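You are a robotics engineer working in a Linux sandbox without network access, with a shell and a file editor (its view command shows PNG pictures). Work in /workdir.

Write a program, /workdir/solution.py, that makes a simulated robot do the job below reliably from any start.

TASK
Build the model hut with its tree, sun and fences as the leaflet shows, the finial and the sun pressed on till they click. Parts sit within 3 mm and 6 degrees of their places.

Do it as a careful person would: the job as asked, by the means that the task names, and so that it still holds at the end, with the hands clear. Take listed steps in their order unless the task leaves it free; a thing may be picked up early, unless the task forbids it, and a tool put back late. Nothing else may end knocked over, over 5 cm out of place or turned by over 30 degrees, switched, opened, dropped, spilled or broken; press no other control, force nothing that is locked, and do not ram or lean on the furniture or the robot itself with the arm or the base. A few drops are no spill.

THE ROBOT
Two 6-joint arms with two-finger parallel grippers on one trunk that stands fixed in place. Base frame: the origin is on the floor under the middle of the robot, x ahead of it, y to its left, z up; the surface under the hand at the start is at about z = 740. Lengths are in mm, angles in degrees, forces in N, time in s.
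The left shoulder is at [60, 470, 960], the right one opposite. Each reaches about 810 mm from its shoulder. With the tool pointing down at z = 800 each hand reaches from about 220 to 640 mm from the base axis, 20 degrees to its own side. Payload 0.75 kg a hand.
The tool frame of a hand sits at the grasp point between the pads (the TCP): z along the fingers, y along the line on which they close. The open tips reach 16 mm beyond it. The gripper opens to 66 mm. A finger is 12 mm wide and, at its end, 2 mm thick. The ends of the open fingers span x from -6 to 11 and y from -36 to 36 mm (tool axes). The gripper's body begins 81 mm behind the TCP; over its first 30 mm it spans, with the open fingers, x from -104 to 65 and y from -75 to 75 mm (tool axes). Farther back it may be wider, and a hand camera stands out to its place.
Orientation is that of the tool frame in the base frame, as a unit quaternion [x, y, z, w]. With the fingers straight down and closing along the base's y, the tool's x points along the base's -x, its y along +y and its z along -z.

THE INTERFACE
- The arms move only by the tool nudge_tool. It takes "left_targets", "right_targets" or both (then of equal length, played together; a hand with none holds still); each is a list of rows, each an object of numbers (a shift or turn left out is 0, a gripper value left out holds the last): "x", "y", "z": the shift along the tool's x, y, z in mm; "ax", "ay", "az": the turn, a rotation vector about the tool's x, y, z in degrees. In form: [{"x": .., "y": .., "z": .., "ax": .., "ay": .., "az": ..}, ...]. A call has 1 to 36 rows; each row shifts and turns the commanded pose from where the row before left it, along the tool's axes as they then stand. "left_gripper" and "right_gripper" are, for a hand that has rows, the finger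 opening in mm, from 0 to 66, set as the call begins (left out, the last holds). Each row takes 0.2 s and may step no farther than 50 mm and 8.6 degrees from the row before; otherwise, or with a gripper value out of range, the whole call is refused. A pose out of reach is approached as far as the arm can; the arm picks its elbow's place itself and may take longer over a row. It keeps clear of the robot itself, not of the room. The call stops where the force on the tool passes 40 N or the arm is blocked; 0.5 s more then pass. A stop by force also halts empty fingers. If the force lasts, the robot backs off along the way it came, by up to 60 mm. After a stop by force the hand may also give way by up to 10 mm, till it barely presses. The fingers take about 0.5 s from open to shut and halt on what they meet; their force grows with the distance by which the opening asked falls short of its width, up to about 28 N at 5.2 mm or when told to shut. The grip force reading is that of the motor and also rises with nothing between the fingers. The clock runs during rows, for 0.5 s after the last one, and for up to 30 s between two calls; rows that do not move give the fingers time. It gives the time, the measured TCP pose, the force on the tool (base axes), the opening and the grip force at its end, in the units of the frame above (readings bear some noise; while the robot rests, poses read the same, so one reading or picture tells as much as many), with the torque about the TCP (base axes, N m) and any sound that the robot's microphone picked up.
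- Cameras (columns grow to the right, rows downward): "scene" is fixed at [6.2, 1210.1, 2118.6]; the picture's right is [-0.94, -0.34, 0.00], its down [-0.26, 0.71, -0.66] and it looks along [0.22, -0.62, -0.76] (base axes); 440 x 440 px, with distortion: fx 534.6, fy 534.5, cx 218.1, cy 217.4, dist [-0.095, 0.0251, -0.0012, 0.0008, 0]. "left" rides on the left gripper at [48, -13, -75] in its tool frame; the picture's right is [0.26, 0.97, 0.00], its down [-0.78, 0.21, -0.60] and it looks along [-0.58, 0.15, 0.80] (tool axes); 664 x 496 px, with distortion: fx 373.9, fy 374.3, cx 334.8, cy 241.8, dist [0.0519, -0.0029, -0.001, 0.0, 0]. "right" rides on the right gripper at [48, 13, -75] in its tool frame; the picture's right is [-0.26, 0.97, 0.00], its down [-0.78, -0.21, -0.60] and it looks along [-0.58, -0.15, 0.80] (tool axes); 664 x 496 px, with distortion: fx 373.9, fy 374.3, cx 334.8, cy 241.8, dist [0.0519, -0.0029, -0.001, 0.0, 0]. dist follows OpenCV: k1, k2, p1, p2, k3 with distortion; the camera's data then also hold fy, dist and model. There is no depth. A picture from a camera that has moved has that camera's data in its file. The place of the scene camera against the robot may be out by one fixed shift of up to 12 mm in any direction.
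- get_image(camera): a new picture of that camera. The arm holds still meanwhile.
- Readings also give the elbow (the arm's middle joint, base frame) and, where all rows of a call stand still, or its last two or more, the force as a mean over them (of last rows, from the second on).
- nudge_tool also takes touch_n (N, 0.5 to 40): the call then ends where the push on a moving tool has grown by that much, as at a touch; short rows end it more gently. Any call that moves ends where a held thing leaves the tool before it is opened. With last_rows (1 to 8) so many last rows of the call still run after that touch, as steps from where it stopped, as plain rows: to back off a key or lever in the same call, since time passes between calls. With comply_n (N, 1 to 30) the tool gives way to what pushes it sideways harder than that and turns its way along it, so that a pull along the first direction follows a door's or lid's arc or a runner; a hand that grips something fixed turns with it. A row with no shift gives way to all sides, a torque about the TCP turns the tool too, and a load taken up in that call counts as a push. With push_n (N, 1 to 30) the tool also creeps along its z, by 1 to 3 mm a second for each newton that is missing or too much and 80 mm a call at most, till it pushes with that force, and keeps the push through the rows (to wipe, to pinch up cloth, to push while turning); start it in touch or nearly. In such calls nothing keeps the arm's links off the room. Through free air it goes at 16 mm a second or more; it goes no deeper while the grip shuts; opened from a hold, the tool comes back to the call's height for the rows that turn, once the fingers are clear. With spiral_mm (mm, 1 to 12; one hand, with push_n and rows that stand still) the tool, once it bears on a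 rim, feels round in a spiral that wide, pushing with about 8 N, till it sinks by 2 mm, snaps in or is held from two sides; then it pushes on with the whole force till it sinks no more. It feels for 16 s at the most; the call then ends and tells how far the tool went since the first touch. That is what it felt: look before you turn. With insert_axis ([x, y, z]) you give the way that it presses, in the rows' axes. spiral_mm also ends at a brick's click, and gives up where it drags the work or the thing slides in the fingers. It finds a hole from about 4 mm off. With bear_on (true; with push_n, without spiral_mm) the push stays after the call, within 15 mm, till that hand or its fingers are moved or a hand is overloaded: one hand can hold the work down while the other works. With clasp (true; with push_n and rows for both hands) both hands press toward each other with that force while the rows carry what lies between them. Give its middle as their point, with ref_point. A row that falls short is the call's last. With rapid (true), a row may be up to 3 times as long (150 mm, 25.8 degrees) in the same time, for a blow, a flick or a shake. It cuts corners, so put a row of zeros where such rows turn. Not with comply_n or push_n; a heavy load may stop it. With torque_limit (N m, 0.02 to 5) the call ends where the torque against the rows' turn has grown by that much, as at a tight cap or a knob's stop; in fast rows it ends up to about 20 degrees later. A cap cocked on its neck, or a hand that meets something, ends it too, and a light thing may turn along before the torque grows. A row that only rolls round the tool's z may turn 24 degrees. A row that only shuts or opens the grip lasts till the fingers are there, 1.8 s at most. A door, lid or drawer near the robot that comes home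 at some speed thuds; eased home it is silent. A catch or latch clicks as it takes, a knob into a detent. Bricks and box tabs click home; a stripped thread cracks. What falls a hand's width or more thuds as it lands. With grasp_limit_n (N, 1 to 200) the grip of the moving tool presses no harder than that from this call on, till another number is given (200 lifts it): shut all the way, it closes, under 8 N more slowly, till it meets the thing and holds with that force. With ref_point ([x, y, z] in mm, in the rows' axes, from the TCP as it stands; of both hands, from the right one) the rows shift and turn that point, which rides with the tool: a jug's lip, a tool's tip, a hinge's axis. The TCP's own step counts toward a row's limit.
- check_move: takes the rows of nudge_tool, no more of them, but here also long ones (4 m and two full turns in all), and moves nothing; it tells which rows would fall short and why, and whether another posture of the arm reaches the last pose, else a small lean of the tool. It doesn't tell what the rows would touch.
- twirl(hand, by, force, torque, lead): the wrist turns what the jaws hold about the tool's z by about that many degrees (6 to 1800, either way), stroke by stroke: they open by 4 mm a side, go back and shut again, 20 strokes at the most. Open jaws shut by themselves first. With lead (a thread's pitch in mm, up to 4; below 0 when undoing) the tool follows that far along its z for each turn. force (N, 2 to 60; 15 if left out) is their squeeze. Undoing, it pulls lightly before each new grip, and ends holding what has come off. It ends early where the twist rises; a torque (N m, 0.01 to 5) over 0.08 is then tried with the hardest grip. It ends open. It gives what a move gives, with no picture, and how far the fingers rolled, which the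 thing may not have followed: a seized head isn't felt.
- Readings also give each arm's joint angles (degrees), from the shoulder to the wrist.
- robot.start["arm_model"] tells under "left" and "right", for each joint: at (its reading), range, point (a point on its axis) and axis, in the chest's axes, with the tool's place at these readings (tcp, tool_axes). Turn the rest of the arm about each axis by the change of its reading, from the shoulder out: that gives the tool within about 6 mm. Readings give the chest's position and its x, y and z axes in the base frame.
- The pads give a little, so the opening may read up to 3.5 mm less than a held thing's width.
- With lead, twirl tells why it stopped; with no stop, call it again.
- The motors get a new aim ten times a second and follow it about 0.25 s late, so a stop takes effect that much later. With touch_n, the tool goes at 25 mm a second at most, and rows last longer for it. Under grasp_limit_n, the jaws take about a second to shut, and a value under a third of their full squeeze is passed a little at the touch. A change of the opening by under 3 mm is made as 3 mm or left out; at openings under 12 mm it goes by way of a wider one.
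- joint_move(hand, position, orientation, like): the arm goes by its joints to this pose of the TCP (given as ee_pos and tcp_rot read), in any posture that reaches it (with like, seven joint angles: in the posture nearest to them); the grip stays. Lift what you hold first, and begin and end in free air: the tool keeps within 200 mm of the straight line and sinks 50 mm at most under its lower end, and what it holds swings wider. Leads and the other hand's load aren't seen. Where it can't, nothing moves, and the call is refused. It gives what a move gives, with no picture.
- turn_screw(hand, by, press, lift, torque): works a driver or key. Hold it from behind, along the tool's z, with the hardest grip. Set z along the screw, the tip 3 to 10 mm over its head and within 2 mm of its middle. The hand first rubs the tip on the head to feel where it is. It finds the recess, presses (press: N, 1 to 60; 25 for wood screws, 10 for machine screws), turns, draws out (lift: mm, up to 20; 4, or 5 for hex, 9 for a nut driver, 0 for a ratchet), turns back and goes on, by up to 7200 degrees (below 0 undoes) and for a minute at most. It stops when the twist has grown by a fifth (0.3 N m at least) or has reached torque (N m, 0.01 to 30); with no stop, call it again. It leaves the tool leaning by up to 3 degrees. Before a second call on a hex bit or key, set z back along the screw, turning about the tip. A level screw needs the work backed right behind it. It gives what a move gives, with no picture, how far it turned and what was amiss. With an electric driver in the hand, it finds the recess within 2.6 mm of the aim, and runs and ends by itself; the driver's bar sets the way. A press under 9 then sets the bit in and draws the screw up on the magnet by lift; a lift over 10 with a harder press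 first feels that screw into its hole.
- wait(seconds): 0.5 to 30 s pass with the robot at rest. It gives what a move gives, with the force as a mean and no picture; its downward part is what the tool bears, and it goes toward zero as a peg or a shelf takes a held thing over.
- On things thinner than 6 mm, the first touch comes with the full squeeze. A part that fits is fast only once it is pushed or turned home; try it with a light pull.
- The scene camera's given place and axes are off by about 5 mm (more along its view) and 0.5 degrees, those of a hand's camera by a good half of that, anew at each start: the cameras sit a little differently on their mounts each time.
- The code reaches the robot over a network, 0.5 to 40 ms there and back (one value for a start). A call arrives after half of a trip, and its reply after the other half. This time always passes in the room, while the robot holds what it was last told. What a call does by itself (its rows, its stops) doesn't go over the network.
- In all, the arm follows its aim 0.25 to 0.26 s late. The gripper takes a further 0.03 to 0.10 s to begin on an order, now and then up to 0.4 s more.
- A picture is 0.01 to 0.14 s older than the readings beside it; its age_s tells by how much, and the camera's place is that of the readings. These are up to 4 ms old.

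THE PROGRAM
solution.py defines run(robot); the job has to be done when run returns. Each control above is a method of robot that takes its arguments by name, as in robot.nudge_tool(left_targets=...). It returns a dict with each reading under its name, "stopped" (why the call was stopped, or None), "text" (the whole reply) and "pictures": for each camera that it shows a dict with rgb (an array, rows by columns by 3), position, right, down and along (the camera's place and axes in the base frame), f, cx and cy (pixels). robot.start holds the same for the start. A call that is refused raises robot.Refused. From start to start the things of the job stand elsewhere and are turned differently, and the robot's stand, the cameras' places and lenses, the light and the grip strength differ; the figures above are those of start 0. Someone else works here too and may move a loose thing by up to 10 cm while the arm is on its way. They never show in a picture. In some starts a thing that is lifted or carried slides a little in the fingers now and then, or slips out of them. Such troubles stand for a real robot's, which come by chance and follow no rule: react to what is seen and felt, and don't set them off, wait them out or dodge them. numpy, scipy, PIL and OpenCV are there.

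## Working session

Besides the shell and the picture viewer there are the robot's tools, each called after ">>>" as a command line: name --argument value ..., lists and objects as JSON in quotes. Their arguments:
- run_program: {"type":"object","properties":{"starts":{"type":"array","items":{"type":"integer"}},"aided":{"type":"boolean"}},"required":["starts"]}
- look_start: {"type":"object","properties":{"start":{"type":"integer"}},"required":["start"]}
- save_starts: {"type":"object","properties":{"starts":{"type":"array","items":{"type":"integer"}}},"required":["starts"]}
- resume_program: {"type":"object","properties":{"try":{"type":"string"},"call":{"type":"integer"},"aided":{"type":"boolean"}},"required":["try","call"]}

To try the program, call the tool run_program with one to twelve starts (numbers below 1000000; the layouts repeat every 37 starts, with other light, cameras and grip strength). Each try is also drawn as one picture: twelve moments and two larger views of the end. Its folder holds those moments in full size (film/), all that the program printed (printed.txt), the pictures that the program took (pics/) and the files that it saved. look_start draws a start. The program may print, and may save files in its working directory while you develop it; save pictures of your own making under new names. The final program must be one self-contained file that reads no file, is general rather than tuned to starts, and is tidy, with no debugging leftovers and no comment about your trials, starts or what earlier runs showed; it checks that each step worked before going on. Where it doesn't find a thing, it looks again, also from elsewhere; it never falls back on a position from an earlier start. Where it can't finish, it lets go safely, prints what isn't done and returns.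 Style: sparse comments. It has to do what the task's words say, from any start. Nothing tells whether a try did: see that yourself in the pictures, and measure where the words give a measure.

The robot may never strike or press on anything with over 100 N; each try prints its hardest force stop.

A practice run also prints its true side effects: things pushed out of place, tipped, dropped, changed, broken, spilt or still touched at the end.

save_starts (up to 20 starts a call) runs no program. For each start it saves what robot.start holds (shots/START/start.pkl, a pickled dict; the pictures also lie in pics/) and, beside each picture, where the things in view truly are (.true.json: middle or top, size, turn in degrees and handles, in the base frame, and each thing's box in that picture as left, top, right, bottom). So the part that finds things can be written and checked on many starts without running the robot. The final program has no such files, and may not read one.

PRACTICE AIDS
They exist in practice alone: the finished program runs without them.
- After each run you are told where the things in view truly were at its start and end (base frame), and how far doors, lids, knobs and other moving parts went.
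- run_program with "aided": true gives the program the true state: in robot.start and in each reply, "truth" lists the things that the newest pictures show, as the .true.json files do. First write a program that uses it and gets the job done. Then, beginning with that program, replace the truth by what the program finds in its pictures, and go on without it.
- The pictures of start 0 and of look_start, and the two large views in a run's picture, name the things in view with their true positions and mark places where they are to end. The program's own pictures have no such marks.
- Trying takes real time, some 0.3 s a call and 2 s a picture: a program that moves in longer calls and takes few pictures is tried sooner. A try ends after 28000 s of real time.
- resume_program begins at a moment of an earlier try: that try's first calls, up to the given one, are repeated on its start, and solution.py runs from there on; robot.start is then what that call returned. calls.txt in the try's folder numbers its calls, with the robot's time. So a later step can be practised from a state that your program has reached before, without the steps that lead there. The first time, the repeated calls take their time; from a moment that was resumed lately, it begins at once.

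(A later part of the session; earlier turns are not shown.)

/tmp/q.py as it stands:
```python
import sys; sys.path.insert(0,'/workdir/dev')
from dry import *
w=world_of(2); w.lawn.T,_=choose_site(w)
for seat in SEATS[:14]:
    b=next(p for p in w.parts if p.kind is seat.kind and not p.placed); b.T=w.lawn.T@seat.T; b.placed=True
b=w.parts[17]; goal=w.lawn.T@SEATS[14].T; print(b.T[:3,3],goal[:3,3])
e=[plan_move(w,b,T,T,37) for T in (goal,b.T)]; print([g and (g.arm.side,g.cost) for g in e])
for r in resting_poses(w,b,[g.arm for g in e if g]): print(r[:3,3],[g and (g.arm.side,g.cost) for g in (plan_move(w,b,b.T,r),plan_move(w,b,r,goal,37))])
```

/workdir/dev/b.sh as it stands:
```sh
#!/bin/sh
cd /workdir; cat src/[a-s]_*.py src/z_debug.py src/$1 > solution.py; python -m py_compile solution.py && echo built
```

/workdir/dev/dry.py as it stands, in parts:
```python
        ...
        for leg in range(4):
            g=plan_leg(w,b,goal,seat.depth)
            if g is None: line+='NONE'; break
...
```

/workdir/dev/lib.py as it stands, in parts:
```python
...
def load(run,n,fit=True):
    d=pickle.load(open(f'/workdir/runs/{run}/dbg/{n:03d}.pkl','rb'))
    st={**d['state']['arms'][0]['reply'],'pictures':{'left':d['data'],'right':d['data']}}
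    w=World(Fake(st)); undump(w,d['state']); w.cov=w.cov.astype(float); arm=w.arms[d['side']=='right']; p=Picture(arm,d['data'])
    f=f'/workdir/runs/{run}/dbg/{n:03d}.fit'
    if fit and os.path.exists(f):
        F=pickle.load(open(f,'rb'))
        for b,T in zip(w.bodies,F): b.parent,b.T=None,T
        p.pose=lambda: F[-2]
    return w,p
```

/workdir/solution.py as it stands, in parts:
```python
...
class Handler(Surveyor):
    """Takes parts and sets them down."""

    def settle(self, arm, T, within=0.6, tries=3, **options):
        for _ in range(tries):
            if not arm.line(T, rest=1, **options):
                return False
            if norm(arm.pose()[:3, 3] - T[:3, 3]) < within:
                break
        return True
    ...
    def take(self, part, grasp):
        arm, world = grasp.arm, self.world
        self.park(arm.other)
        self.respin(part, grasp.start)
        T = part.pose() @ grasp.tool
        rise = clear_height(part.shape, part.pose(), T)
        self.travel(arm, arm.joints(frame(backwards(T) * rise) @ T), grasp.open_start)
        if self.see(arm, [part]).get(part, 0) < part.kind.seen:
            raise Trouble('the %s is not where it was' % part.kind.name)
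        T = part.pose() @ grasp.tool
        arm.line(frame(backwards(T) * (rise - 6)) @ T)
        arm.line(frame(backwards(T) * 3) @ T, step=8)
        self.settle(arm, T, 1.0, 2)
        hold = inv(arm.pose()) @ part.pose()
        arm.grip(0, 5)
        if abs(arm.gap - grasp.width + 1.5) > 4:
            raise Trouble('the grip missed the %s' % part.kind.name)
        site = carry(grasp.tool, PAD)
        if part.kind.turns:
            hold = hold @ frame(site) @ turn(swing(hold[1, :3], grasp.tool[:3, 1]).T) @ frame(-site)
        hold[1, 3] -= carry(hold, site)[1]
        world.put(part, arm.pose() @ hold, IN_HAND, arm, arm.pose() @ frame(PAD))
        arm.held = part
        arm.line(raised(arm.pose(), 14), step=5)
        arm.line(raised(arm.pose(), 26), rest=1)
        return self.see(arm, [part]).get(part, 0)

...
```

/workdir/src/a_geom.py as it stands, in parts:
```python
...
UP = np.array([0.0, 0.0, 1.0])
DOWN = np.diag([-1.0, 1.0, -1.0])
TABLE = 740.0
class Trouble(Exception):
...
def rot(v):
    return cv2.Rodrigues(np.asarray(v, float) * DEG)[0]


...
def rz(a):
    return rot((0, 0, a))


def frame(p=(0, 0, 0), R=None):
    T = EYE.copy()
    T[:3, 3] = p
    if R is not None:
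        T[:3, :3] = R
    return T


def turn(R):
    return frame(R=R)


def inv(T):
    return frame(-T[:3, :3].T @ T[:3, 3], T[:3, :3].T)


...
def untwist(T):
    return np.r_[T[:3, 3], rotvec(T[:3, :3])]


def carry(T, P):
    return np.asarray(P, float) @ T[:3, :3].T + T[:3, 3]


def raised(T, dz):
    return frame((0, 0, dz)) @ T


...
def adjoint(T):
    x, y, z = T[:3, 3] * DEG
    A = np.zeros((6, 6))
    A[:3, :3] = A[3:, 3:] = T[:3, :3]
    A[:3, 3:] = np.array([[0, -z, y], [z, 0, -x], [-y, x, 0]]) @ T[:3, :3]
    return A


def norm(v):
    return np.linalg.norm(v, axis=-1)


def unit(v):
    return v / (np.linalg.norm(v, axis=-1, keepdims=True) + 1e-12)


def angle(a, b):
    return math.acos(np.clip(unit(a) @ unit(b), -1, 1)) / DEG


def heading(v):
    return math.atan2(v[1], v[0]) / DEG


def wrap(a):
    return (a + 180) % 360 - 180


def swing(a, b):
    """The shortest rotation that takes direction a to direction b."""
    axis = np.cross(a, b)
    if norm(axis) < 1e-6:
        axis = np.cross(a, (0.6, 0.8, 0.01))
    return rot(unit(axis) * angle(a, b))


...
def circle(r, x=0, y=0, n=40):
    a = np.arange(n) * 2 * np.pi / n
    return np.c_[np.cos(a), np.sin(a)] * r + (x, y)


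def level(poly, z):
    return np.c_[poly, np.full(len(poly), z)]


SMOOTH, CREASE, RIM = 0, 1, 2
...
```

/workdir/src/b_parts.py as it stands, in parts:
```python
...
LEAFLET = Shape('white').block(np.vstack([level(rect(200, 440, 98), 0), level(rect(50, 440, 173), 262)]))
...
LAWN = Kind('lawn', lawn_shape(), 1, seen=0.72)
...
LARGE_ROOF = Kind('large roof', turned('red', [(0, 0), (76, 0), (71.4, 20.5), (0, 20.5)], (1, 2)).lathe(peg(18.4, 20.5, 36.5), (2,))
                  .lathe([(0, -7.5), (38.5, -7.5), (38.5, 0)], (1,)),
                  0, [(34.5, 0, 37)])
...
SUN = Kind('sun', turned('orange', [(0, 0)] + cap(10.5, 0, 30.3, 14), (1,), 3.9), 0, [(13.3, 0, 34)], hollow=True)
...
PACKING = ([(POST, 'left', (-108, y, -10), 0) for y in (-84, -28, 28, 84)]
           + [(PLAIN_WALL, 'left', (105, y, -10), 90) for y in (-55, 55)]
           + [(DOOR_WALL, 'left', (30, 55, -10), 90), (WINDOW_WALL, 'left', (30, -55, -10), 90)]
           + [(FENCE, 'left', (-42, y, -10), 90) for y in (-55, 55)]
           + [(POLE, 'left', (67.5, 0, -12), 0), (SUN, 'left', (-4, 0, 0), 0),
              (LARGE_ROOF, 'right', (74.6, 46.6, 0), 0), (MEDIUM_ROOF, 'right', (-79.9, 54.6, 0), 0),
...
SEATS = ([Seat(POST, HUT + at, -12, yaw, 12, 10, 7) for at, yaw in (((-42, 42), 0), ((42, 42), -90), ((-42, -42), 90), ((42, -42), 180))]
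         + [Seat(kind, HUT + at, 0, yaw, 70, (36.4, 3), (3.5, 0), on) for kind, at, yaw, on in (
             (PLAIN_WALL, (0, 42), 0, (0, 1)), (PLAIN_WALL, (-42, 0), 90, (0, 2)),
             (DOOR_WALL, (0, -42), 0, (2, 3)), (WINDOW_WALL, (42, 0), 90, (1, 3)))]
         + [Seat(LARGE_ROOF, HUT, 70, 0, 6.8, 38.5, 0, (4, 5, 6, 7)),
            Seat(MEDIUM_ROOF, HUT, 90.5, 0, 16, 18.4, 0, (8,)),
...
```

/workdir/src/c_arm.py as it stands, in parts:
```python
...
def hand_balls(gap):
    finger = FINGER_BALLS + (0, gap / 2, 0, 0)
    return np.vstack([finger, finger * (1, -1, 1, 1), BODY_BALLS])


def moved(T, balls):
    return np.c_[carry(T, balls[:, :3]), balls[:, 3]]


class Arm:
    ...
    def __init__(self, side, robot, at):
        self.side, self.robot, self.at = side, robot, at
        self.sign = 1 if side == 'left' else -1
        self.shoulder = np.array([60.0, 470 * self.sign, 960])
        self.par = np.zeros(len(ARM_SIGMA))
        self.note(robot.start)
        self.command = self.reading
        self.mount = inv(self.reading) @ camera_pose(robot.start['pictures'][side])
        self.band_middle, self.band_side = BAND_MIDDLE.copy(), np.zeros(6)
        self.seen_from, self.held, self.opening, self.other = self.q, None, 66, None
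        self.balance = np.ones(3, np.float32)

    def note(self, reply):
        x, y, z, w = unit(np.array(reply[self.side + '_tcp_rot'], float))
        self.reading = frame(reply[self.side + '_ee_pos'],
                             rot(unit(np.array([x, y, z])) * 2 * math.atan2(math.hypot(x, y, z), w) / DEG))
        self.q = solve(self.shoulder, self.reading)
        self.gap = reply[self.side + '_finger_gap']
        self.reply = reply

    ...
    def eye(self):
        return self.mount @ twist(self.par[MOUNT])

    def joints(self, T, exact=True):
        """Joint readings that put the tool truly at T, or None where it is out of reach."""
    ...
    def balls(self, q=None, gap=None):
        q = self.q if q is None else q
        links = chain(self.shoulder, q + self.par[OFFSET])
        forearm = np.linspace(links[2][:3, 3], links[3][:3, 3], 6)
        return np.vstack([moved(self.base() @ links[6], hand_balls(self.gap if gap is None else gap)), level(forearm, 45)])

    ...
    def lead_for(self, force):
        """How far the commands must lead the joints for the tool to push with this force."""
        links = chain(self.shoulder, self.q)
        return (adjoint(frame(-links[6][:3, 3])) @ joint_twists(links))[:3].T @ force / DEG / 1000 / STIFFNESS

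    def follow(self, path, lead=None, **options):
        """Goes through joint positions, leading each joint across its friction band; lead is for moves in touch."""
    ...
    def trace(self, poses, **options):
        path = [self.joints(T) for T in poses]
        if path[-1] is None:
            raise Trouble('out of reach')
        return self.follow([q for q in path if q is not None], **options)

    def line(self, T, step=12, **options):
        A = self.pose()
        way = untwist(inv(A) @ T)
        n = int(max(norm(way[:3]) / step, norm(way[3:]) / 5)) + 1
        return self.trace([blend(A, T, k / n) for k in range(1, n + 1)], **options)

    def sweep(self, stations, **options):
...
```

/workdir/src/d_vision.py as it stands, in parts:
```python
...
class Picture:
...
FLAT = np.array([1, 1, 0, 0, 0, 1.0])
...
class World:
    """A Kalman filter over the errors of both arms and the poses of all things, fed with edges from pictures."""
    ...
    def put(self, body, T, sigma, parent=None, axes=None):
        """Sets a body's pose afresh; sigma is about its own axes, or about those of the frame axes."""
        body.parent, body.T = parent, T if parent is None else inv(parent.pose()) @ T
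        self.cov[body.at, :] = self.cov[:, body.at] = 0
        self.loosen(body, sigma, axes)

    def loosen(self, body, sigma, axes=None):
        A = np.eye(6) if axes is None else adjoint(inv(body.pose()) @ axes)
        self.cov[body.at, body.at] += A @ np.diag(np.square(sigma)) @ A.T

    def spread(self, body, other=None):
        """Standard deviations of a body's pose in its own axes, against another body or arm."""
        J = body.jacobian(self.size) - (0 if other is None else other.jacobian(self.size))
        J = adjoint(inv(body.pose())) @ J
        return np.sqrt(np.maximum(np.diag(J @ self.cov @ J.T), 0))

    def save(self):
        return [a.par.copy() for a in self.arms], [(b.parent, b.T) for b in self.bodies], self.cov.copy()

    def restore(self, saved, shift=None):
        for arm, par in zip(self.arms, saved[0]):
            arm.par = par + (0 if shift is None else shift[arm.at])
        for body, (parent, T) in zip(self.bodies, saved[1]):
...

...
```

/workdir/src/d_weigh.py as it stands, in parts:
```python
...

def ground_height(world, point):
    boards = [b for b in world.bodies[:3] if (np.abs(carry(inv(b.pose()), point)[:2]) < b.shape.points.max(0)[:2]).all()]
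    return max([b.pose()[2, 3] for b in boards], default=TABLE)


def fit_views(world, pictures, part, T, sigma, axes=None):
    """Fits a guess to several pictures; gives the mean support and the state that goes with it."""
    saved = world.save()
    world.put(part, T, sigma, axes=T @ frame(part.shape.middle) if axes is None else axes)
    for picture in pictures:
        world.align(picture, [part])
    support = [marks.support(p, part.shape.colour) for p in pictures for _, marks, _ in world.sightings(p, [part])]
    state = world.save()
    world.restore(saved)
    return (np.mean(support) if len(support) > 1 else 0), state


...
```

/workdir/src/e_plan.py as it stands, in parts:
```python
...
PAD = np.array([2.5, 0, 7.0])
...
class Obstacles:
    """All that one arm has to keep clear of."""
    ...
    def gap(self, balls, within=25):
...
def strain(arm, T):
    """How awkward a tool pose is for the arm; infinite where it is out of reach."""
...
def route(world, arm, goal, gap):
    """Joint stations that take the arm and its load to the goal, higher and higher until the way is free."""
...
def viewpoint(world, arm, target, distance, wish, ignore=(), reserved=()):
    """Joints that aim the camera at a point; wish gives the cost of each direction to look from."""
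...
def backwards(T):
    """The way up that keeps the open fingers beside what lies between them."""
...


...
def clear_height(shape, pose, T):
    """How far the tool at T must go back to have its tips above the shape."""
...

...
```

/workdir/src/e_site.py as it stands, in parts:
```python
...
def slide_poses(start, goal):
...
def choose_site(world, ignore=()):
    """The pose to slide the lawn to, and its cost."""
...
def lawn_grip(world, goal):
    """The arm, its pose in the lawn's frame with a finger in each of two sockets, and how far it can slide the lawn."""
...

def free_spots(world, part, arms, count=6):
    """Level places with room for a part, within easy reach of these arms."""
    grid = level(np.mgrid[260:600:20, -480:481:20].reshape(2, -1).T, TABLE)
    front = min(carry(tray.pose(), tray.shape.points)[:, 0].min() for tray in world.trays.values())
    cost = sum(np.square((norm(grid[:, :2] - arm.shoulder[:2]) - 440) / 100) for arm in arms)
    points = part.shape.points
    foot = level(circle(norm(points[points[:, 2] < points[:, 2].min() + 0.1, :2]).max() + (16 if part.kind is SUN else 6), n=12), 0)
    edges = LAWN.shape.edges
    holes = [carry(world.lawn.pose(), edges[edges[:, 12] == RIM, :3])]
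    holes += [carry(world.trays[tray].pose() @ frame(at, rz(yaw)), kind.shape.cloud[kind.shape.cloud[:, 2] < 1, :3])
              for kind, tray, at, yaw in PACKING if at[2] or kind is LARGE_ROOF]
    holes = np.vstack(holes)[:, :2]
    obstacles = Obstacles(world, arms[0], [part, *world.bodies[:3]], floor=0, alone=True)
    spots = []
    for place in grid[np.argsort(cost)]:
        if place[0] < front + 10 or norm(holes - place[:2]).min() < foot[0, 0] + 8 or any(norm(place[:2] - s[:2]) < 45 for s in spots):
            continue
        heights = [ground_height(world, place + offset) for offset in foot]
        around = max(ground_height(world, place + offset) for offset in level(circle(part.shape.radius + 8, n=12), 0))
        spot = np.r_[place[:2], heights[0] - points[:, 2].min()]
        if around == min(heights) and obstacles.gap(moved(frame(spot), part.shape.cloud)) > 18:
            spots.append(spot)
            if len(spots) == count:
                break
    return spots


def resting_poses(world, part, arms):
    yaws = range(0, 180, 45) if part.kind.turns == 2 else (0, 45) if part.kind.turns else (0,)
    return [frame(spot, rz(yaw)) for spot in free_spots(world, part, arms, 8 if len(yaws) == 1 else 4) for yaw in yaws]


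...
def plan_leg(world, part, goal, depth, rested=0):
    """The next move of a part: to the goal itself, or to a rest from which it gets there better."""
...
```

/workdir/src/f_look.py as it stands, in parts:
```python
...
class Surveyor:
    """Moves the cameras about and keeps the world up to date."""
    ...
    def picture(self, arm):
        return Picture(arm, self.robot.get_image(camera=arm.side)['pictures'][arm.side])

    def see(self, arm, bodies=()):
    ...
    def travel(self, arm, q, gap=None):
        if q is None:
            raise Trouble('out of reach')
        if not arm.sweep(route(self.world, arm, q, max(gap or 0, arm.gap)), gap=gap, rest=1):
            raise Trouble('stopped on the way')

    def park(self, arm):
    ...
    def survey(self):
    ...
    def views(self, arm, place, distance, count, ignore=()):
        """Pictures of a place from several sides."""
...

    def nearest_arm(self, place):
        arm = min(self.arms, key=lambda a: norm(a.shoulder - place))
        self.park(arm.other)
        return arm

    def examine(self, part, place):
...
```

```bash
cd /workdir && python - <<'E'
s=open('src/e_site.py').read()
a=s.index('def free_spots'); b=s.index('def resting_poses')
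s=s[:a]+'''def free_spots(world, part, arms, count):
    """Level places with room for a part, within easy reach of these arms."""
    grid = level(np.mgrid[260:600:15, -480:481:15].reshape(2, -1).T, TABLE)
    front = min(carry(tray.pose(), tray.shape.points)[:, 0].min() for tray in world.trays.values())
    cost = np.max([np.abs(norm(grid[:, :2] - arm.shoulder[:2]) - 420) for arm in arms], 0)
    points = part.shape.points
    foot = norm(points[points[:, 2] < points[:, 2].min() + 0.1, :2]).max()
    support = 26 if part.kind is SUN else min(foot, 28) + 5
    edges = LAWN.shape.edges
    holes = [carry(world.lawn.pose(), edges[edges[:, 12] == RIM, :3])] * int(foot < 15 or part.kind.turns)
    holes += [carry(world.trays[tray].pose() @ frame(at, rz(yaw)), kind.shape.cloud[kind.shape.cloud[:, 2] < 1, :3])
              for kind, tray, at, yaw in PACKING if at[2] or kind is LARGE_ROOF]
    holes = np.vstack(holes)[:, :2]
    obstacles = Obstacles(world, arms[0], [part, *world.bodies[:3]], floor=0, alone=True)
    spots = []
    for place in grid[np.argsort(cost)]:
        if place[0] < front + 10 or norm(holes - place[:2]).min() < support + 5 or any(norm(place[:2] - s[:2]) < 40 for s in spots):
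            continue
        under, around = (ground_height(world, place + level(circle(r, n=12), 0)) for r in (support, part.shape.radius + 14))
        spot = np.r_[place[:2], under[0] - points[:, 2].min()]
        if under.min() == around.max() and obstacles.gap(moved(frame(spot), part.shape.cloud)) > 18:
            spots.append(spot)
            if len(spots) == count:
                break
    return spots


'''+s[b:]
s=s.replace("8 if len(yaws) == 1 else 4)","12 if len(yaws) == 1 else 5)")
open('src/e_site.py','w').write(s)
s=open('src/d_weigh.py').read()
a=s.index('def ground_height'); b=s.index('def fit_views')
s=s[:a]+'''def ground_height(world, points):
    return np.max([np.where((np.abs(carry(inv(b.pose()), points)[..., :2]) < b.shape.points.max(0)[:2]).all(-1), b.pose()[2, 3], TABLE)
                   for b in world.bodies[:3]], 0)


'''+s[b:]
open('src/d_weigh.py','w').write(s)
E
python /tmp/q.py; sed -i 's/g=plan_leg(w,b,goal,seat.depth)/g=plan_leg(w,b,goal,seat.depth,leg)/' dev/dry.py
cat > src/g_hand.py <<'E'


# ---------------------------------------------------------------- handling

IN_HAND = np.array([1.2, 0.5, 1.2, 1.2, 3.0, 1.2])
SLIDE = np.array([0.5, 0.1, 0.5, 0.3, 1.2, 0.3])
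SETTLED = np.array([0.3, 0.3, 0.3, 0.5, 0.5, 1.0])


class Handler(Surveyor):
    """Takes parts and sets them down."""

    def settle(self, arm, T, within=0.6, tries=3):
        for _ in range(tries):
            self.checked(arm, arm.line(T, rest=1))
            if norm((arm.pose()[:3, 3] - T[:3, 3]) * (1, 1, 0.5)) < within:
                break

    def respin(self, part, spin):
        part.T = part.T @ spin
        A = np.eye(self.world.size)
        A[part.at, part.at] = adjoint(inv(spin))
        self.world.cov = A @ self.world.cov @ A.T

    def refit(self, pictures, part, sigma, axes=None, others=()):
        """Fits a part that may have shifted a little, or else a good deal; gives its mean support."""
        world, saved, best = self.world, self.world.save(), (-1, None)
        for widening in (1, 4):
            world.loosen(part, widening * sigma, axes)
            support = [world.update(p, world.bodies[:3] + [part, *others]).get(part) for p in pictures]
            support = [s for s in support if s is not None] or [0]
            if np.mean(support) > best[0] + 0.03:
                best = np.mean(support), world.save()
            if min(support) > 0.75:
                break
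            world.restore(saved)
        world.restore(best[1])
        return best[0]

    def take(self, part, grasp):
        arm, world = grasp.arm, self.world
        self.park(arm.other)
        self.respin(part, grasp.start)
        T = part.pose() @ grasp.tool
        rise = clear_height(part.shape, part.pose(), T)
        self.travel(arm, arm.joints(frame(backwards(T) * rise) @ T), grasp.open_start)
        if self.refit([self.picture(arm)], part, 0.3 * SETTLED) < part.kind.seen:
            part.sure = False
            raise Trouble('the %s is not where it was' % part.kind.name)
        T = part.pose() @ grasp.tool
        self.settle(arm, frame(backwards(T) * (rise - 8)) @ T, min(1.5, (grasp.open_start - grasp.width) / 7))
        self.checked(arm, arm.line(frame(backwards(T) * 3) @ T, step=7))
        self.settle(arm, T, 1.0, 2)
        hold = inv(arm.pose()) @ part.pose()
        arm.grip(0, 5)
        if not -4 < arm.gap - grasp.width < 2.5:
            part.sure = False
            self.let_go(arm, grasp.open_start, rise)
            raise Trouble('the grip missed the %s' % part.kind.name)
        site = carry(grasp.tool, PAD)
        if part.kind.turns:
            hold = hold @ frame(site) @ turn(swing(hold[1, :3], grasp.tool[:3, 1]).T) @ frame(-site)
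        hold[1, 3] -= carry(hold, site)[1]
        world.put(part, arm.pose() @ hold, IN_HAND, arm, arm.pose() @ frame(PAD))
        arm.held, arm.held_width, part.placed = part, arm.gap, False
        T = arm.pose()
        self.checked(arm, arm.trace([raised(T, h) for h in (2, 5, 9, 13, 19, 27, 35, 42)], rest=1))
        self.refit([self.picture(arm)], part, SLIDE, arm.pose() @ frame(PAD))

    def let_go(self, arm, opening, rise):
        arm.grip(opening, 4)
        arm.held = None
        T = arm.pose()
        arm.trace([frame(backwards(T) * h) @ T for h in np.r_[1, 3, np.linspace(7, rise, int(rise / 7))]], rest=1)

    def set_down(self, arm, goal, opening):
        """Leaves the held part on a level place or in a cradle."""
        part, world = arm.held, self.world
        self.travel(arm, arm.joints(raised(goal, 25) @ inv(part.T)))
        self.refit([self.picture(arm)], part, SLIDE, arm.pose() @ frame(PAD))
        self.settle(arm, raised(goal, 4) @ inv(part.T))
        self.checked(arm, arm.line(raised(goal, -1.5) @ inv(part.T), step=1.5, rest=1, lead=0))
        rise = clear_height(part.shape, goal, arm.pose())
        place = frame(np.r_[part.pose()[:2, 3], goal[2, 3]], goal[:3, :3])
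        world.put(part, place, (1, 1, 0.4, 0.3, 0.3, 2) if goal[2, 2] > 0.99 else (1, 1, 1, 6, 6, 0))
        self.let_go(arm, opening, rise)
        part.sure = self.refit([self.picture(arm)], part, 0.3 * SETTLED) >= part.kind.seen and part.kind is not SUN

    def slide_lawn(self, goal):
        """Pinches the lawn between two sockets and slides it toward the goal."""
        world, lawn = self.world, self.lawn
        grip = lawn_grip(world, goal)
        if grip is None:
            raise Trouble('the lawn is out of reach')
        arm, tool, goal = grip
        self.park(arm.other)
        self.travel(arm, arm.joints(raised(lawn.pose(), 35) @ tool), 66)
        self.see(arm)
        self.settle(arm, raised(lawn.pose(), 13) @ tool)
        self.see(arm)
        self.settle(arm, raised(lawn.pose(), 10) @ tool, 0.4)
        arm.line(lawn.pose() @ tool, step=2.5, rest=1, lead=0)
        if (arm.pose() @ inv(tool))[2, 3] > lawn.pose()[2, 3] + 3.5:
            self.let_go(arm, 66, 30)
            raise Trouble('the fingers missed the sockets')
        arm.grip(0, 3)
        lead, rest = np.zeros(6), goal
        for _ in range(8 + len(slide_poses(lawn.pose(), goal))):
            T = arm.pose() @ inv(tool)
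            rest = frame((*T[:2, 3], goal[2, 3]), rz(heading(T[:3, 0])))
            poses = slide_poses(rest, goal)[1:4]
            if norm(untwist(inv(rest) @ goal) * (1, 1, 0, 0, 0, 2)) < 6 or not arm.trace([P @ tool for P in poses], lead=lead):
                break
            lead = np.clip(lead + 0.6 * (arm.joints(poses[-1] @ tool) - arm.q), -DRAG_LEAD, DRAG_LEAD)
        arm.follow([arm.q] * 2, lead=lead / 2)
        arm.follow([arm.q] * 2, lead=0)
        T = arm.pose() @ inv(tool)
        world.put(lawn, frame((*T[:2, 3], goal[2, 3]), rz(heading(T[:3, 0]))), FLAT * 3)
        self.let_go(arm, 66, 45)
        self.locate_lawn(arm)


DRAG_LEAD = np.array([5, 3, 4, 4, 7, 22])
E
cat > src/h_mate.py <<'E'


# ---------------------------------------------------------------- putting parts in

# The way in: share of the tilt, the leading corner's distance from the seat's wall, and its height over the mouth.
HOVER, READY = (1, 1.8, 22), (1, 1.8, 2)
ENTRY = np.array([READY, (1, 1.8, -2), (1, -1.5, -3), (1, -1.5, -4), (0, -1.2, -6)])
ENTRY_ROWS = (4, 5, 1, 9)


class Entry:
    """The poses of a part on its way into a seat, tipped so that one corner goes first and finds the seat's wall."""

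    def __init__(self, seat, spin, bearing, scale=1.0, aside=(0, 0)):
        self.seat, self.spin, self.aside = seat, spin, np.r_[aside, 0]
        way = rz(bearing)[:2, 0]
        self.way = np.sign(way) if seat.kind.turns else way
        self.tilt = scale * seat.tilt

    def pose(self, goal, share, inward, height):
        corner = np.r_[self.way * self.seat.half, self.seat.kind.shape.points[:, 2].min()]
        shift = np.r_[self.way * (self.tilt > 0) * (inward if self.seat.over_peg else -inward), self.seat.depth + height]
        x, y = share * self.way * self.tilt
        return goal @ frame(corner + shift + self.aside, rot((-y, x, 0))) @ frame(-corner) @ self.spin


class Fitter(Handler):
    """Puts held parts into their seats."""

    def __init__(self, robot):
        super().__init__(robot)
        self.filled = {}

    def seat_pose(self, seat):
        """Where a seat is, going by the tops of the parts that carry it."""
        lawn = self.lawn.pose()
        if not seat.on:
            return lawn @ seat.T
        planned, found = [], []
        for carrier in (SEATS[k] for k in seat.on):
            top = (0, 0, carrier.kind.shape.points[:, 2].max())
            planned.append(carry(carrier.T, top))
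            found.append(carry(inv(lawn) @ self.filled[carrier].pose(), top))
        shift = np.mean(found, 0) - np.mean(planned, 0)
        yaw = wrap(heading(found[1] - found[0]) - heading(planned[1] - planned[0])) if len(seat.on) == 2 else 0
        return lawn @ frame(shift) @ seat.T @ turn(rz(yaw))

    def neighbours(self, seat):
        return [part for other, part in self.filled.items() if other is not seat and norm((other.T - seat.T)[:2, 3]) < 95]

    def entries(self, arm, seat, spin):
        """The ways in that the hand has room for, the easiest first."""
        part, goal, options = arm.held, self.seat_pose(seat), []
        obstacles = Obstacles(self.world, arm, [part], alone=True)
        for scale in (1, 0.5, 0):
            for bearing in range(45, 405, 90 if seat.kind.turns else 45) if scale and seat.tilt.any() else (45,):
                entry = Entry(seat, spin, bearing, scale)
                tools = [entry.pose(goal, *stage) @ inv(part.T) for stage in (HOVER, ENTRY[3], (0, 0, -seat.depth))]
                if all(arm.joints(T) is not None for T in tools):
                    room = min(obstacles.gap(moved(T, hand_balls(arm.gap)), 8) for T in tools)
                    if room > 0.5:
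                        options.append((max(strain(arm, T) for T in tools[:2]) + 3 / room + 4 * (1 - scale), entry))
        if not options:
            raise Trouble('no room for the hand')
        options.sort(key=lambda o: o[0])
        return [entry for cost, entry in options if cost < options[0][0] + 1.8]

    def post_observer(self, arm, seat, tools):
        """Brings the other hand's camera to where it sees the part and its seat from the side."""
        part = arm.held
        target = carry(self.seat_pose(seat), (0, 0, seat.depth + 10))
        own = unit(carry(arm.pose(), arm.mount[:3, 3]) - target)
        facing = self.seat_pose(seat)[:3, 1] * (part.kind.turns == 2)

        def wish(way):
            return 3 * (way @ own) ** 2 + 4 * (way[2] - 0.45) ** 2 + 6 * max(0, abs(way @ facing) - 0.8) + 6 * facing.any() * max(0, 0.4 - abs(way @ facing))

        reserved = [arm.balls(arm.joints(T))[::3] + (0, 0, 0, 15) for T in tools if arm.joints(T) is not None]
        carriers = [self.filled[SEATS[k]] for k in seat.on]
        for distance in (170, 220, 280):
            q = viewpoint(self.world, arm.other, target, distance + 0.4 * part.shape.radius, wish, [part, *carriers], reserved)
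            try:
                return self.travel(arm.other, q, 66)
            except Trouble:
                pass

    def sight(self, arm, seat):
        pictures = [self.picture(arm.other), self.picture(arm)]
        for part in self.neighbours(seat):
            self.world.loosen(part, 0.4 * SETTLED)
        return self.refit(pictures, arm.held, SLIDE, arm.pose() @ frame(PAD), self.neighbours(seat))

    def height(self, part, seat):
        return carry(inv(self.seat_pose(seat)), part.pose()[:3, 3])[2]

    def enter(self, arm, seat, entry):
        """One try at the seat; tells whether the part went down."""
        part, goal = arm.held, self.seat_pose(seat)

        def tool(*stage):
            return entry.pose(goal, *stage) @ inv(part.T)

        self.settle(arm, tool(1, 1.8, 5), 0.6, 2)
        self.settle(arm, tool(*READY), 0.5 if entry.tilt.all() else 0.25, 5)
        stages = np.vstack([np.linspace(a, b, n + 1)[1:] for (a, b), n in zip(itertools.pairwise(ENTRY), ENTRY_ROWS)])
        self.checked(arm, arm.trace([tool(*stage) for stage in (stages if entry.tilt.any() else stages[:4])], lead=0, rest=1))
        entry.aside = np.zeros(3)
        floor = 6 if seat.clicks else 0
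        for _ in range(12):
            height = self.height(part, seat)
            if height < floor + 1.2:
                return True
            aim = max(height - (5 if height > seat.depth - 6 else 14), floor - 2)
            self.checked(arm, arm.trace([tool(0, 0, h - seat.depth) for h in np.linspace(height, aim, 6)[1:]], lead=0, rest=1))
            if self.height(part, seat) > (height + aim) / 2 + 0.5 and self.height(part, seat) > floor + 1.2:
                return self.height(part, seat) < floor + 2.5
        return False

    def press(self, arm, seat):
        """Pushes the held part straight down, harder and harder, till it clicks."""
        part, goal = arm.held, self.seat_pose(seat)
        tool = frame((0, 0, -self.height(part, seat))) @ arm.pose()
        clicked, lead = False, 0
        for force in (8, 14, 20, 26, 32):
            lead = arm.lead_for(-force * goal[:3, 2])
            arm.trace([tool] * 2, lead=lead)
            if 'click' in arm.reply['text']:
                clicked = True
                break
        for share in (0.6, 0.3, 0.1):
            arm.follow([arm.q], lead=lead * share)
        return clicked

    def mate(self, arm, seat, grasp):
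        part, world = arm.held, self.world
        for attempt in range(10):
            entries = self.entries(arm, seat, grasp.end)
            entry = entries[attempt % len(entries)]
            tools = [entry.pose(self.seat_pose(seat), *stage) @ inv(part.T) for stage in (HOVER, READY, (0, 0, -seat.depth))]
            if attempt:
                self.checked(arm, arm.line(raised(arm.pose(), seat.depth + 12 - self.height(part, seat)), step=6))
                self.settle(arm, tools[0], 2, 1)
            else:
                self.travel(arm, arm.joints(tools[0]))
                tools += [other.pose(self.seat_pose(seat), *HOVER) @ inv(part.T) for other in entries[1:]]
                self.post_observer(arm, seat, tools)
            if self.sight(arm, seat) < 0.4:
                raise Trouble('the %s does not sit in the fingers as it should' % part.kind.name)
            entry.aside = np.r_[(attempt >= 2) * 0.35 * math.sqrt(attempt) * rz(137.5 * attempt + 175)[:2, 0], 0]
            if self.enter(arm, seat, entry) and (not seat.clicks or self.press(arm, seat)):
                break
        else:
            self.checked(arm, arm.line(raised(arm.pose(), seat.depth + 25 - self.height(part, seat)), step=6))
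            raise Trouble('the %s does not go in' % part.kind.name)
        place = self.seat_pose(seat) @ grasp.end
        world.put(part, place, SETTLED, self.lawn)
        self.filled[seat], part.placed = part, True
        self.let_go(arm, grasp.open_end, clear_height(part.shape, place, arm.pose()))
        support = self.refit([self.picture(arm.other), self.picture(arm)], part, 0.5 * SETTLED, None, self.neighbours(seat))
        return support >= part.kind.seen and self.misfit(seat) < 1

    def misfit(self, seat):
        """How far the part is from its seat, as a share of what is allowed."""
        part = self.filled[seat]
        off = inv(self.lawn.pose() @ seat.T) @ part.pose()
        return max(norm(carry(off, part.shape.middle) - part.shape.middle) / 3, angle(off[:3, 2], UP) / 6)
E
python - <<'E'
def sub(f,a,b,n=1):
    s=open(f).read(); assert a in s,(f,a); open(f,'w').write(s.replace(a,b,n))
f='/workdir/src/f_look.py'
sub(f,'''        return Picture(arm, self.robot.get_image(camera=arm.side)['pictures'][arm.side])
''','''        reply = self.robot.get_image(camera=arm.side)
        for each in self.arms:
            each.note(reply)
        return Picture(arm, reply['pictures'][arm.side])
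''')
sub(f,'''        if not arm.sweep(route(self.world, arm, q, max(gap or 0, arm.gap)), gap=gap, rest=1):
            raise Trouble('stopped on the way')
''','''        self.checked(arm, arm.sweep(route(self.world, arm, q, max(gap or 0, arm.gap)), gap=gap, rest=1))

    def checked(self, arm, done):
        part = arm.held
        if part and arm.gap < 0.75 * arm.held_width - 1:
            self.world.put(part, part.pose(), [8] * 6)
            arm.held, part.sure = None, False
            raise Trouble('the %s slipped out of the fingers' % part.kind.name)
        if not done:
            raise Trouble('the arm was stopped')
''')
sub(f,'''    def nearest_arm(''','''    def locate_lawn(self, arm):
        if self.see(arm).get(self.lawn, 0) < LAWN.seen:
            raise Trouble('the lawn is not where it was')
        self.views(arm, self.lawn.pose()[:3, 3], 330, 2)

    def nearest_arm(''')
sub('/workdir/src/c_arm.py','''        self.seen_from, self.held, self.opening, self.other = self.q, None, 66, None''','''        self.seen_from, self.held, self.held_width, self.opening, self.other = self.q, None, 0, 66, None''')
E
cat > src/i_job.py <<'E'


# ---------------------------------------------------------------- the job

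class Builder(Fitter):
    def find(self, part):
        if part.T is not None and self.examine(part, carry(part.pose(), part.shape.middle)):
            return
        raise Trouble('the %s is not to be found' % part.kind.name)

    def bring_lawn(self):
        goal, _ = choose_site(self.world)
        for _ in range(4):
            if norm(untwist(inv(self.lawn.pose()) @ goal) * (1, 1, 0, 0, 0, 2)) < 15:
                break
            self.slide_lawn(goal)

    def fill(self, seat):
        part = next(p for p in self.world.parts if p.kind is seat.kind and not p.placed)
        for leg in range(5):
            if not part.sure:
                self.find(part)
            goal = self.seat_pose(seat)
            grasp = plan_leg(self.world, part, goal, seat.depth, leg)
            if grasp is None:
                raise Trouble('no way to take the %s' % part.kind.name)
            self.take(part, grasp)
            if grasp.goal is goal:
                return self.mate(grasp.arm, seat, grasp)
            self.set_down(grasp.arm, grasp.goal @ grasp.end, grasp.open_end)
E
cat > src/z_debug.py <<'E'


import pickle, time, os, traceback, functools
np.set_printoptions(precision=2, suppress=True, linewidth=220)
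LOG = open('log.txt', 'w', buffering=1); T0 = time.time(); COUNT = [0, 0]
def log(*a): print('%4d %4.0f' % (COUNT[1], time.time() - T0), *a, file=LOG)
def dump(w):
    ix = lambda p: None if p is None else ('a', w.arms.index(p)) if isinstance(p, Arm) else ('b', w.bodies.index(p))
    return dict(arms=[{k: (ix(v) if k == 'held' else {a: b for a, b in v.items() if a != 'pictures'} if k == 'reply' else v.copy() if hasattr(v, 'copy') else v) for k, v in vars(a).items() if k not in ('robot', 'other')} for a in w.arms],
                bodies=[(ix(b.parent), b.T, (b.placed, b.sure)) for b in w.bodies], cov=w.cov.copy(), leaflet=w.leaflet and w.leaflet[1])
def undump(w, d):
    ix = lambda p: None if p is None else (w.arms if p[0] == 'a' else w.bodies)[p[1]]
    for a, v in zip(w.arms, d['arms']): vars(a).update(v); a.held = ix(v['held']); a.par = a.par.copy()
    for b, (p, T, placed) in zip(w.bodies, d['bodies']): b.parent, b.T, (b.placed, b.sure) = ix(p), T, placed or (False, False)
    w.cov = d['cov'].copy()
    if d['leaflet'] is not None: w.leaflet = (LEAFLET, d['leaflet'])
class Counting:
    def __init__(s, robot): s.r, s.start, s.Refused = robot, robot.start, robot.Refused
    def __getattr__(s, name):
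        def call(**k):
            r = getattr(s.r, name)(**k); COUNT[1] += 1
            if name != 'get_image' and (r.get('stopped') or any(w in r['text'] for w in ('out of reach', 'click', 'thud', 'ound', 'crack'))):
                log('REPLY', r.get('stopped'), [l for l in r['text'].split('\n') if not l.startswith(('left_', 'right_', 'chest', 't:'))])
            return r
        return call
os.makedirs('dbg', exist_ok=True)
_picture = Surveyor.picture
def picture(self, arm):
    p = _picture(self, arm); COUNT[0] += 1; p.n = COUNT[0]
    data = dict(arm.reply['pictures'][arm.side]); data['rgb'] = cv2.imencode('.png', data['rgb'])[1]
    d = dump(self.world); d['cov'] = d['cov'].astype(np.float32)
    pickle.dump(dict(side=arm.side, data=data, state=d), open('dbg/%03d.pkl' % p.n, 'wb'))
    return p
Surveyor.picture = picture
def save_fit(w, p):
    if hasattr(p, 'n'): pickle.dump([(b.pose() if b.T is not None else None) for b in w.bodies] + [p.pose(), p.arm.eye()], open('dbg/%03d.fit' % p.n, 'wb'))
def short(name): return ''.join(w[0] for w in name.split()) if ' ' in name else name[:3]
_update = World.update
def update(self, p, bodies):
    r = _update(self, p, bodies); save_fit(self, p)
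    log('   pic', getattr(p, 'n', 0), p.arm.side[0], ' '.join('%s:%.0f' % (short(b.kind.name), 100 * v) for b, v in r.items()))
    return r
World.update = update
def after(cls, name, note):
    f = getattr(cls, name)
    def g(self, *a, **k):
        r = f(self, *a, **k); note(self, r, *a, **k); return r
    setattr(cls, name, g)
def before(cls, name, note):
    f = getattr(cls, name)
    def g(self, *a, **k):
        note(self, *a, **k); return f(self, *a, **k)
    setattr(cls, name, g)
def pose_text(T): return '%s yaw %.0f tilt %.1f' % (T[:3, 3].round(1), heading(T[:3, 0]), angle(T[:3, 2], UP))
def rel(self, seat, part):
    T = inv(self.seat_pose(seat)) @ part.pose(); yaw = heading(T[:3, 0]); k = part.kind.turns
    return untwist(T @ turn(rz(-round(yaw * k / 360) * 360 / k if k else -yaw)))
after(Handler, 'refit', lambda s, r, pics, *a, **k: [save_fit(s.world, p) for p in pics])
before(Handler, 'take', lambda s, part, g: log('TAKE', part.kind.name, g.arm.side, 'cost %.1f' % g.cost, 'lean %.0f' % angle(g.tool[:3, 2], -UP), carry(g.tool, PAD), g.width, g.open_start, g.open_end, 'from', pose_text(part.pose()), 'to', g.goal[:3, 3].round()))
after(Handler, 'take', lambda s, r, part, g: log(' held', g.arm.gap, untwist(part.T @ g.tool)))
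after(Handler, 'set_down', lambda s, r, *a: log(' set down'))
before(Handler, 'slide_lawn', lambda s, goal: log('SLIDE', pose_text(s.lawn.pose()), 'to', pose_text(goal)))
after(Handler, 'slide_lawn', lambda s, r, goal: log(' slid', pose_text(s.lawn.pose())))
after(Surveyor, 'examine', lambda s, r, part, place: log('EXAMINE', part.kind.name, r, place.round(), pose_text(part.pose()) if part.T is not None else None))
after(Fitter, 'sight', lambda s, r, arm, seat: log(' sight %.2f' % r, 'hold', untwist(turn(DOWN) @ arm.held.T)[:3], 'rel', rel(s, seat, arm.held), 'sd', s.world.spread(arm.held, s.lawn), 'seat', (inv(s.lawn.pose() @ seat.T) @ s.seat_pose(seat))[:3, 3]))
after(Fitter, 'enter', lambda s, r, arm, seat, e: log(' ENTER', short(seat.kind.name), r, e.way, e.tilt, rel(s, seat, arm.held)))
after(Fitter, 'press', lambda s, r, arm, seat: log(' PRESS', r, rel(s, seat, arm.held)))
after(Fitter, 'mate', lambda s, r, arm, seat, g: log('MATED', seat.kind.name, r, rel(s, seat, s.filled[seat]), 'misfit %.2f' % s.misfit(seat)))
TRACE = [None]
_enter = Fitter.enter
def enter(self, arm, seat, e):
    TRACE[0] = (self, seat)
    try: return _enter(self, arm, seat, e)
    finally: TRACE[0] = None
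Fitter.enter = enter
def traced(arm, r, poses, **k):
    if TRACE[0] and arm.held:
        s, seat = TRACE[0]; log('    at', rel(s, seat, arm.held), 'err', carry(inv(s.seat_pose(seat) ), arm.held.pose()[:3, 3]) - carry(inv(s.seat_pose(seat)), (poses[-1] @ arm.held.T)[:3, 3]), 'F', arm.reply[arm.side + '_force'])
    elif 'lead' in k and np.any(k['lead']): log('    lead', k['lead'], 'err', arm.pose()[:3, 3] - poses[-1][:3, 3], 'F', arm.reply[arm.side + '_force'], arm.reply[arm.side + '_torque'], arm.gap)
after(Arm, 'trace', traced)
def checkpoint(self, name):
    d = dump(self.world); d['filled'] = {SEATS.index(s): self.world.bodies.index(p) for s, p in self.filled.items()}
    pickle.dump(d, open('dbg/%s.state' % name, 'wb')); log('CHECKPOINT', name, 'call', COUNT[1])
def resume(self, path):
    d = pickle.load(open(path, 'rb')); undump(self.world, d); self.filled = {SEATS[k]: self.world.bodies[i] for k, i in d['filled'].items()}
    for a in self.arms: a.note(self.robot.start)
E
cat > src/t_all.py <<'E'
def run(robot):
    h = Builder(Counting(robot)); w = h.world
    try:
        h.survey()
        for b in w.parts:
            if not b.sure and b.T is not None: h.examine(b, carry(b.pose(), b.shape.middle))
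        checkpoint(h, 'survey')
        h.bring_lawn()
        for k, seat in enumerate(SEATS):
            checkpoint(h, 'seat%d' % k)
            h.fill(seat)
        for a in h.arms: h.park(a)
    except Exception:
        log(traceback.format_exc()); print(traceback.format_exc()[-300:])
E
python - <<'E'
s=open('/workdir/dev/lib.py').read()
s=s.replace("    st={**d['state']","    if d['data']['rgb'].ndim<3: d['data']['rgb']=cv2.imdecode(d['data']['rgb'],1)\n    st={**d['state']")
open('/workdir/dev/lib.py','w').write(s)
E
dev/b.sh t_all.py; df -h . | tail -1
```

```text
[ 506.22 -407.58  758.  ] [377.36 155.31 828.2 ]
[('left', np.float64(1.5220218797484313)), ('right', np.float64(1.5464446358070585))]
[545.   0. 740.] [('right', np.float64(5.5341886142820576)), None]
[425. 120. 766.] [None, ('left', np.float64(2.005612867309665))]
[530. -45. 740.] [('right', np.float64(3.2038558116012017)), None]
[470. 105. 766.] [None, ('left', np.float64(1.6369065689679394))]
[545.  45. 740.] [None, ('left', np.float64(3.210208935505393))]
[590.   0. 740.] [('right', np.float64(5.9884924263484915)), ('left', np.float64(5.883372441431973))]
[575. -45. 740.] [('right', np.float64(3.599775520066237)), None]
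[530. -90. 740.] [('right', np.float64(2.0276692788463935)), None]
[455. 150. 766.] [None, ('left', np.float64(1.5463326604439034))]
[590.  45. 740.] [None, ('left', np.float64(4.257171576280916))]
[560.  90. 740.] [None, ('left', np.float64(2.262514793463126))]
[ 350. -225.  758.] [('right', np.float64(1.5462088116971178)), None]
built
/dev/vda        252G  2.0G   80G   3% /
```

>>> run_program --starts '[9,0,13]'

```text
start 9: the program ran to its end; ended at 6 s after 3 calls; force stops 0; side effects: none; picture: runs/012_start9/film.png
truly, at the start (base frame, mm): model lawn middle [457.0, 85.0, 753.0], turned -86.0 degrees; grooved corner post middle [296.0, 489.0, 789.0], turned -88.0 degrees; grooved corner post middle [299.0, 433.0, 789.0], turned -88.0 degrees; grooved corner post middle [301.0, 377.0, 789.0], turned -88.0 degrees; grooved corner post middle [303.0, 321.0, 789.0], turned -88.0 degrees; door wall middle [435.0, 465.0, 783.0], turned -88.0 degrees; window wall middle [439.0, 355.0, 783.0], turned -88.0 degrees; plain wall middle [510.0, 467.0, 783.0], turned -88.0 degrees; plain wall middle [514.0, 358.0, 783.0], turned -88.0 degrees; picket fence middle [363.0, 462.0, 770.0], turned -88.0 degrees; picket fence middle [368.0, 352.0, 770.0], turned -88.0 degrees; large roof tier middle [495.0, -191.0, 772.0], turned -94.0 degrees; medium roof tier middle [342.0, -172.0, 776.0], turned -94.0 degrees; small roof tier middle [315.0, -299.0, 775.0], turned -94.0 degrees; tree trunk middle [403.0, -331.0, 801.0], turned -94.0 degrees; large tree crown middle [461.0, -323.0, 769.0], turned -94.0 degrees
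truly, at the end (base frame, mm): model lawn middle [457.0, 85.0, 753.0], turned -86.0 degrees; grooved corner post middle [296.0, 489.0, 789.0], turned -88.0 degrees; grooved corner post middle [299.0, 433.0, 789.0], turned -88.0 degrees; grooved corner post middle [301.0, 377.0, 789.0], turned -88.0 degrees; grooved corner post middle [303.0, 321.0, 789.0], turned -88.0 degrees; door wall middle [435.0, 465.0, 783.0], turned -88.0 degrees; window wall middle [439.0, 355.0, 783.0], turned -88.0 degrees; plain wall middle [510.0, 467.0, 783.0], turned -88.0 degrees; plain wall middle [514.0, 358.0, 783.0], turned -88.0 degrees; picket fence middle [363.0, 462.0, 770.0], turned -88.0 degrees; picket fence middle [368.0, 352.0, 770.0], turned -88.0 degrees; large roof tier middle [495.0, -191.0, 772.0], turned -94.0 degrees; medium roof tier middle [342.0, -172.0, 776.0], turned -94.0 degrees; small roof tier middle [315.0, -299.0, 775.0], turned -94.0 degrees; tree trunk middle [403.0, -331.0, 801.0], turned -94.0 degrees; large tree crown middle [461.0, -323.0, 769.0], turned -94.0 degrees
1; p.n = COUNT[0]
  File "solution.py", line 1517, in picture
    each.note(reply)
    ~~~~~~~~~^^^^^^^
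  File "solution.py", line 489, in note
    x, y, z, w = unit(np.array(reply[self.side + '_tcp_rot'], float))
                               ~~~~~^^^^^^^^^^^^^^^^^^^^^^^^
KeyError: 'left_tcp_rot'

start 0: the program ran to its end; ended at 6 s after 3 calls; force stops 0; side effects: none; picture: runs/012_start0/film.png
truly, at the start (base frame, mm): model lawn middle [465.0, 174.0, 753.0], turned 0.0 degrees; grooved corner post middle [354.0, 531.0, 789.0], turned -90.0 degrees; grooved corner post middle [354.0, 475.0, 789.0], turned -90.0 degrees; grooved corner post middle [354.0, 419.0, 789.0], turned -90.0 degrees; grooved corner post middle [353.0, 363.0, 789.0], turned -90.0 degrees; door wall middle [492.0, 501.0, 783.0], turned -90.0 degrees; window wall middle [491.0, 391.0, 783.0], turned -90.0 degrees; plain wall middle [567.0, 500.0, 783.0], turned -90.0 degrees; plain wall middle [566.0, 390.0, 783.0], turned -90.0 degrees; picket fence middle [420.0, 502.0, 770.0], turned -90.0 degrees; picket fence middle [419.0, 392.0, 770.0], turned -90.0 degrees; large roof tier middle [532.0, -151.0, 772.0], turned -93.0 degrees; medium roof tier middle [379.0, -135.0, 776.0], turned -93.0 degrees; small roof tier middle [339.0, -323.0, 773.0], turned -145.0 degrees; tree trunk middle [443.0, -292.0, 801.0], turned -93.0 degrees; large tree crown middle [501.0, -284.0, 769.0], turned -93.0 degrees
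truly, at the end (base frame, mm): model lawn middle [465.0, 174.0, 753.0], turned 0.0 degrees; grooved corner post middle [354.0, 531.0, 789.0], turned -90.0 degrees; grooved corner post middle [354.0, 475.0, 789.0], turned -90.0 degrees; grooved corner post middle [354.0, 419.0, 789.0], turned -90.0 degrees; grooved corner post middle [353.0, 363.0, 789.0], turned -90.0 degrees; door wall middle [492.0, 501.0, 783.0], turned -90.0 degrees; window wall middle [491.0, 391.0, 783.0], turned -90.0 degrees; plain wall middle [567.0, 500.0, 783.0], turned -90.0 degrees; plain wall middle [566.0, 390.0, 783.0], turned -90.0 degrees; picket fence middle [420.0, 502.0, 770.0], turned -90.0 degrees; picket fence middle [419.0, 392.0, 770.0], turned -90.0 degrees; large roof tier middle [532.0, -151.0, 772.0], turned -93.0 degrees; medium roof tier middle [379.0, -135.0, 776.0], turned -93.0 degrees; small roof tier middle [339.0, -323.0, 773.0], turned -145.0 degrees; tree trunk middle [443.0, -292.0, 801.0], turned -93.0 degrees; large tree crown middle [501.0, -284.0, 769.0], turned -93.0 degrees
1; p.n = COUNT[0]
  File "solution.py", line 1517, in picture
    each.note(reply)
    ~~~~~~~~~^^^^^^^
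  File "solution.py", line 489, in note
    x, y, z, w = unit(np.array(reply[self.side + '_tcp_rot'], float))
                               ~~~~~^^^^^^^^^^^^^^^^^^^^^^^^
KeyError: 'left_tcp_rot'

start 13: the program ran to its end; ended at 6 s after 3 calls; force stops 0; side effects: none; picture: runs/012_start13/film.png
truly, at the start (base frame, mm): model lawn middle [460.0, 46.0, 753.0], turned -160.0 degrees; grooved corner post middle [349.0, 455.0, 789.0], turned -95.0 degrees; grooved corner post middle [344.0, 400.0, 789.0], turned -95.0 degrees; grooved corner post middle [340.0, 344.0, 789.0], turned -95.0 degrees; grooved corner post middle [335.0, 288.0, 789.0], turned -95.0 degrees; door wall middle [484.0, 415.0, 783.0], turned -95.0 degrees; window wall middle [475.0, 305.0, 783.0], turned -95.0 degrees; plain wall middle [559.0, 409.0, 783.0], turned -95.0 degrees; plain wall middle [550.0, 299.0, 783.0], turned -95.0 degrees; picket fence middle [412.0, 421.0, 770.0], turned -95.0 degrees; picket fence middle [403.0, 311.0, 770.0], turned -95.0 degrees; large roof tier middle [532.0, -278.0, 772.0], turned -95.0 degrees; medium roof tier middle [380.0, -255.0, 776.0], turned -95.0 degrees; small roof tier middle [350.0, -381.0, 775.0], turned -95.0 degrees; tree trunk middle [437.0, -415.0, 801.0], turned -95.0 degrees; large tree crown middle [496.0, -409.0, 769.0], turned -95.0 degrees
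truly, at the end (base frame, mm): model lawn middle [460.0, 46.0, 753.0], turned -160.0 degrees; grooved corner post middle [344.0, 400.0, 789.0], turned -95.0 degrees; grooved corner post middle [340.0, 344.0, 789.0], turned -95.0 degrees; grooved corner post middle [335.0, 288.0, 789.0], turned -95.0 degrees; door wall middle [484.0, 415.0, 783.0], turned -95.0 degrees; window wall middle [475.0, 305.0, 783.0], turned -95.0 degrees; plain wall middle [559.0, 409.0, 783.0], turned -95.0 degrees; plain wall middle [550.0, 299.0, 783.0], turned -95.0 degrees; picket fence middle [412.0, 421.0, 770.0], turned -95.0 degrees; picket fence middle [403.0, 311.0, 770.0], turned -95.0 degrees; large roof tier middle [532.0, -278.0, 772.0], turned -95.0 degrees; medium roof tier middle [380.0, -255.0, 776.0], turned -95.0 degrees; small roof tier middle [350.0, -381.0, 775.0], turned -95.0 degrees; tree trunk middle [437.0, -415.0, 801.0], turned -95.0 degrees; large tree crown middle [496.0, -409.0, 769.0], turned -95.0 degrees; small tree crown middle [548.0, -508.0, 753.0], turned 163.0 degrees
1; p.n = COUNT[0]
  File "solution.py", line 1517, in picture
    each.note(reply)
    ~~~~~~~~~^^^^^^^
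  File "solution.py", line 489, in note
    x, y, z, w = unit(np.array(reply[self.side + '_tcp_rot'], float))
                               ~~~~~^^^^^^^^^^^^^^^^^^^^^^^^
KeyError: 'left_tcp_rot'
```

```bash
cd /workdir && python - <<'E'
def sub(f,a,b,n=1):
    s=open(f).read(); assert a in s,(f,a); open(f,'w').write(s.replace(a,b,n))
sub('src/f_look.py','''        reply = self.robot.get_image(camera=arm.side)
        for each in self.arms:
            each.note(reply)
        return Picture(arm, reply['pictures'][arm.side])
''','''        picture = Picture(arm, self.robot.get_image(camera=arm.side)['pictures'][arm.side])
        arm.q = picture.q
        return picture
''')
sub('src/z_debug.py',"data = dict(arm.reply['pictures'][arm.side])","data = dict(self.robot.image['pictures'][arm.side])")
sub('src/z_debug.py',"COUNT[1] += 1\n","COUNT[1] += 1\n            if name == 'get_image': s.image = r\n")
E
dev/b.sh t_all.py
```

```text
built
```

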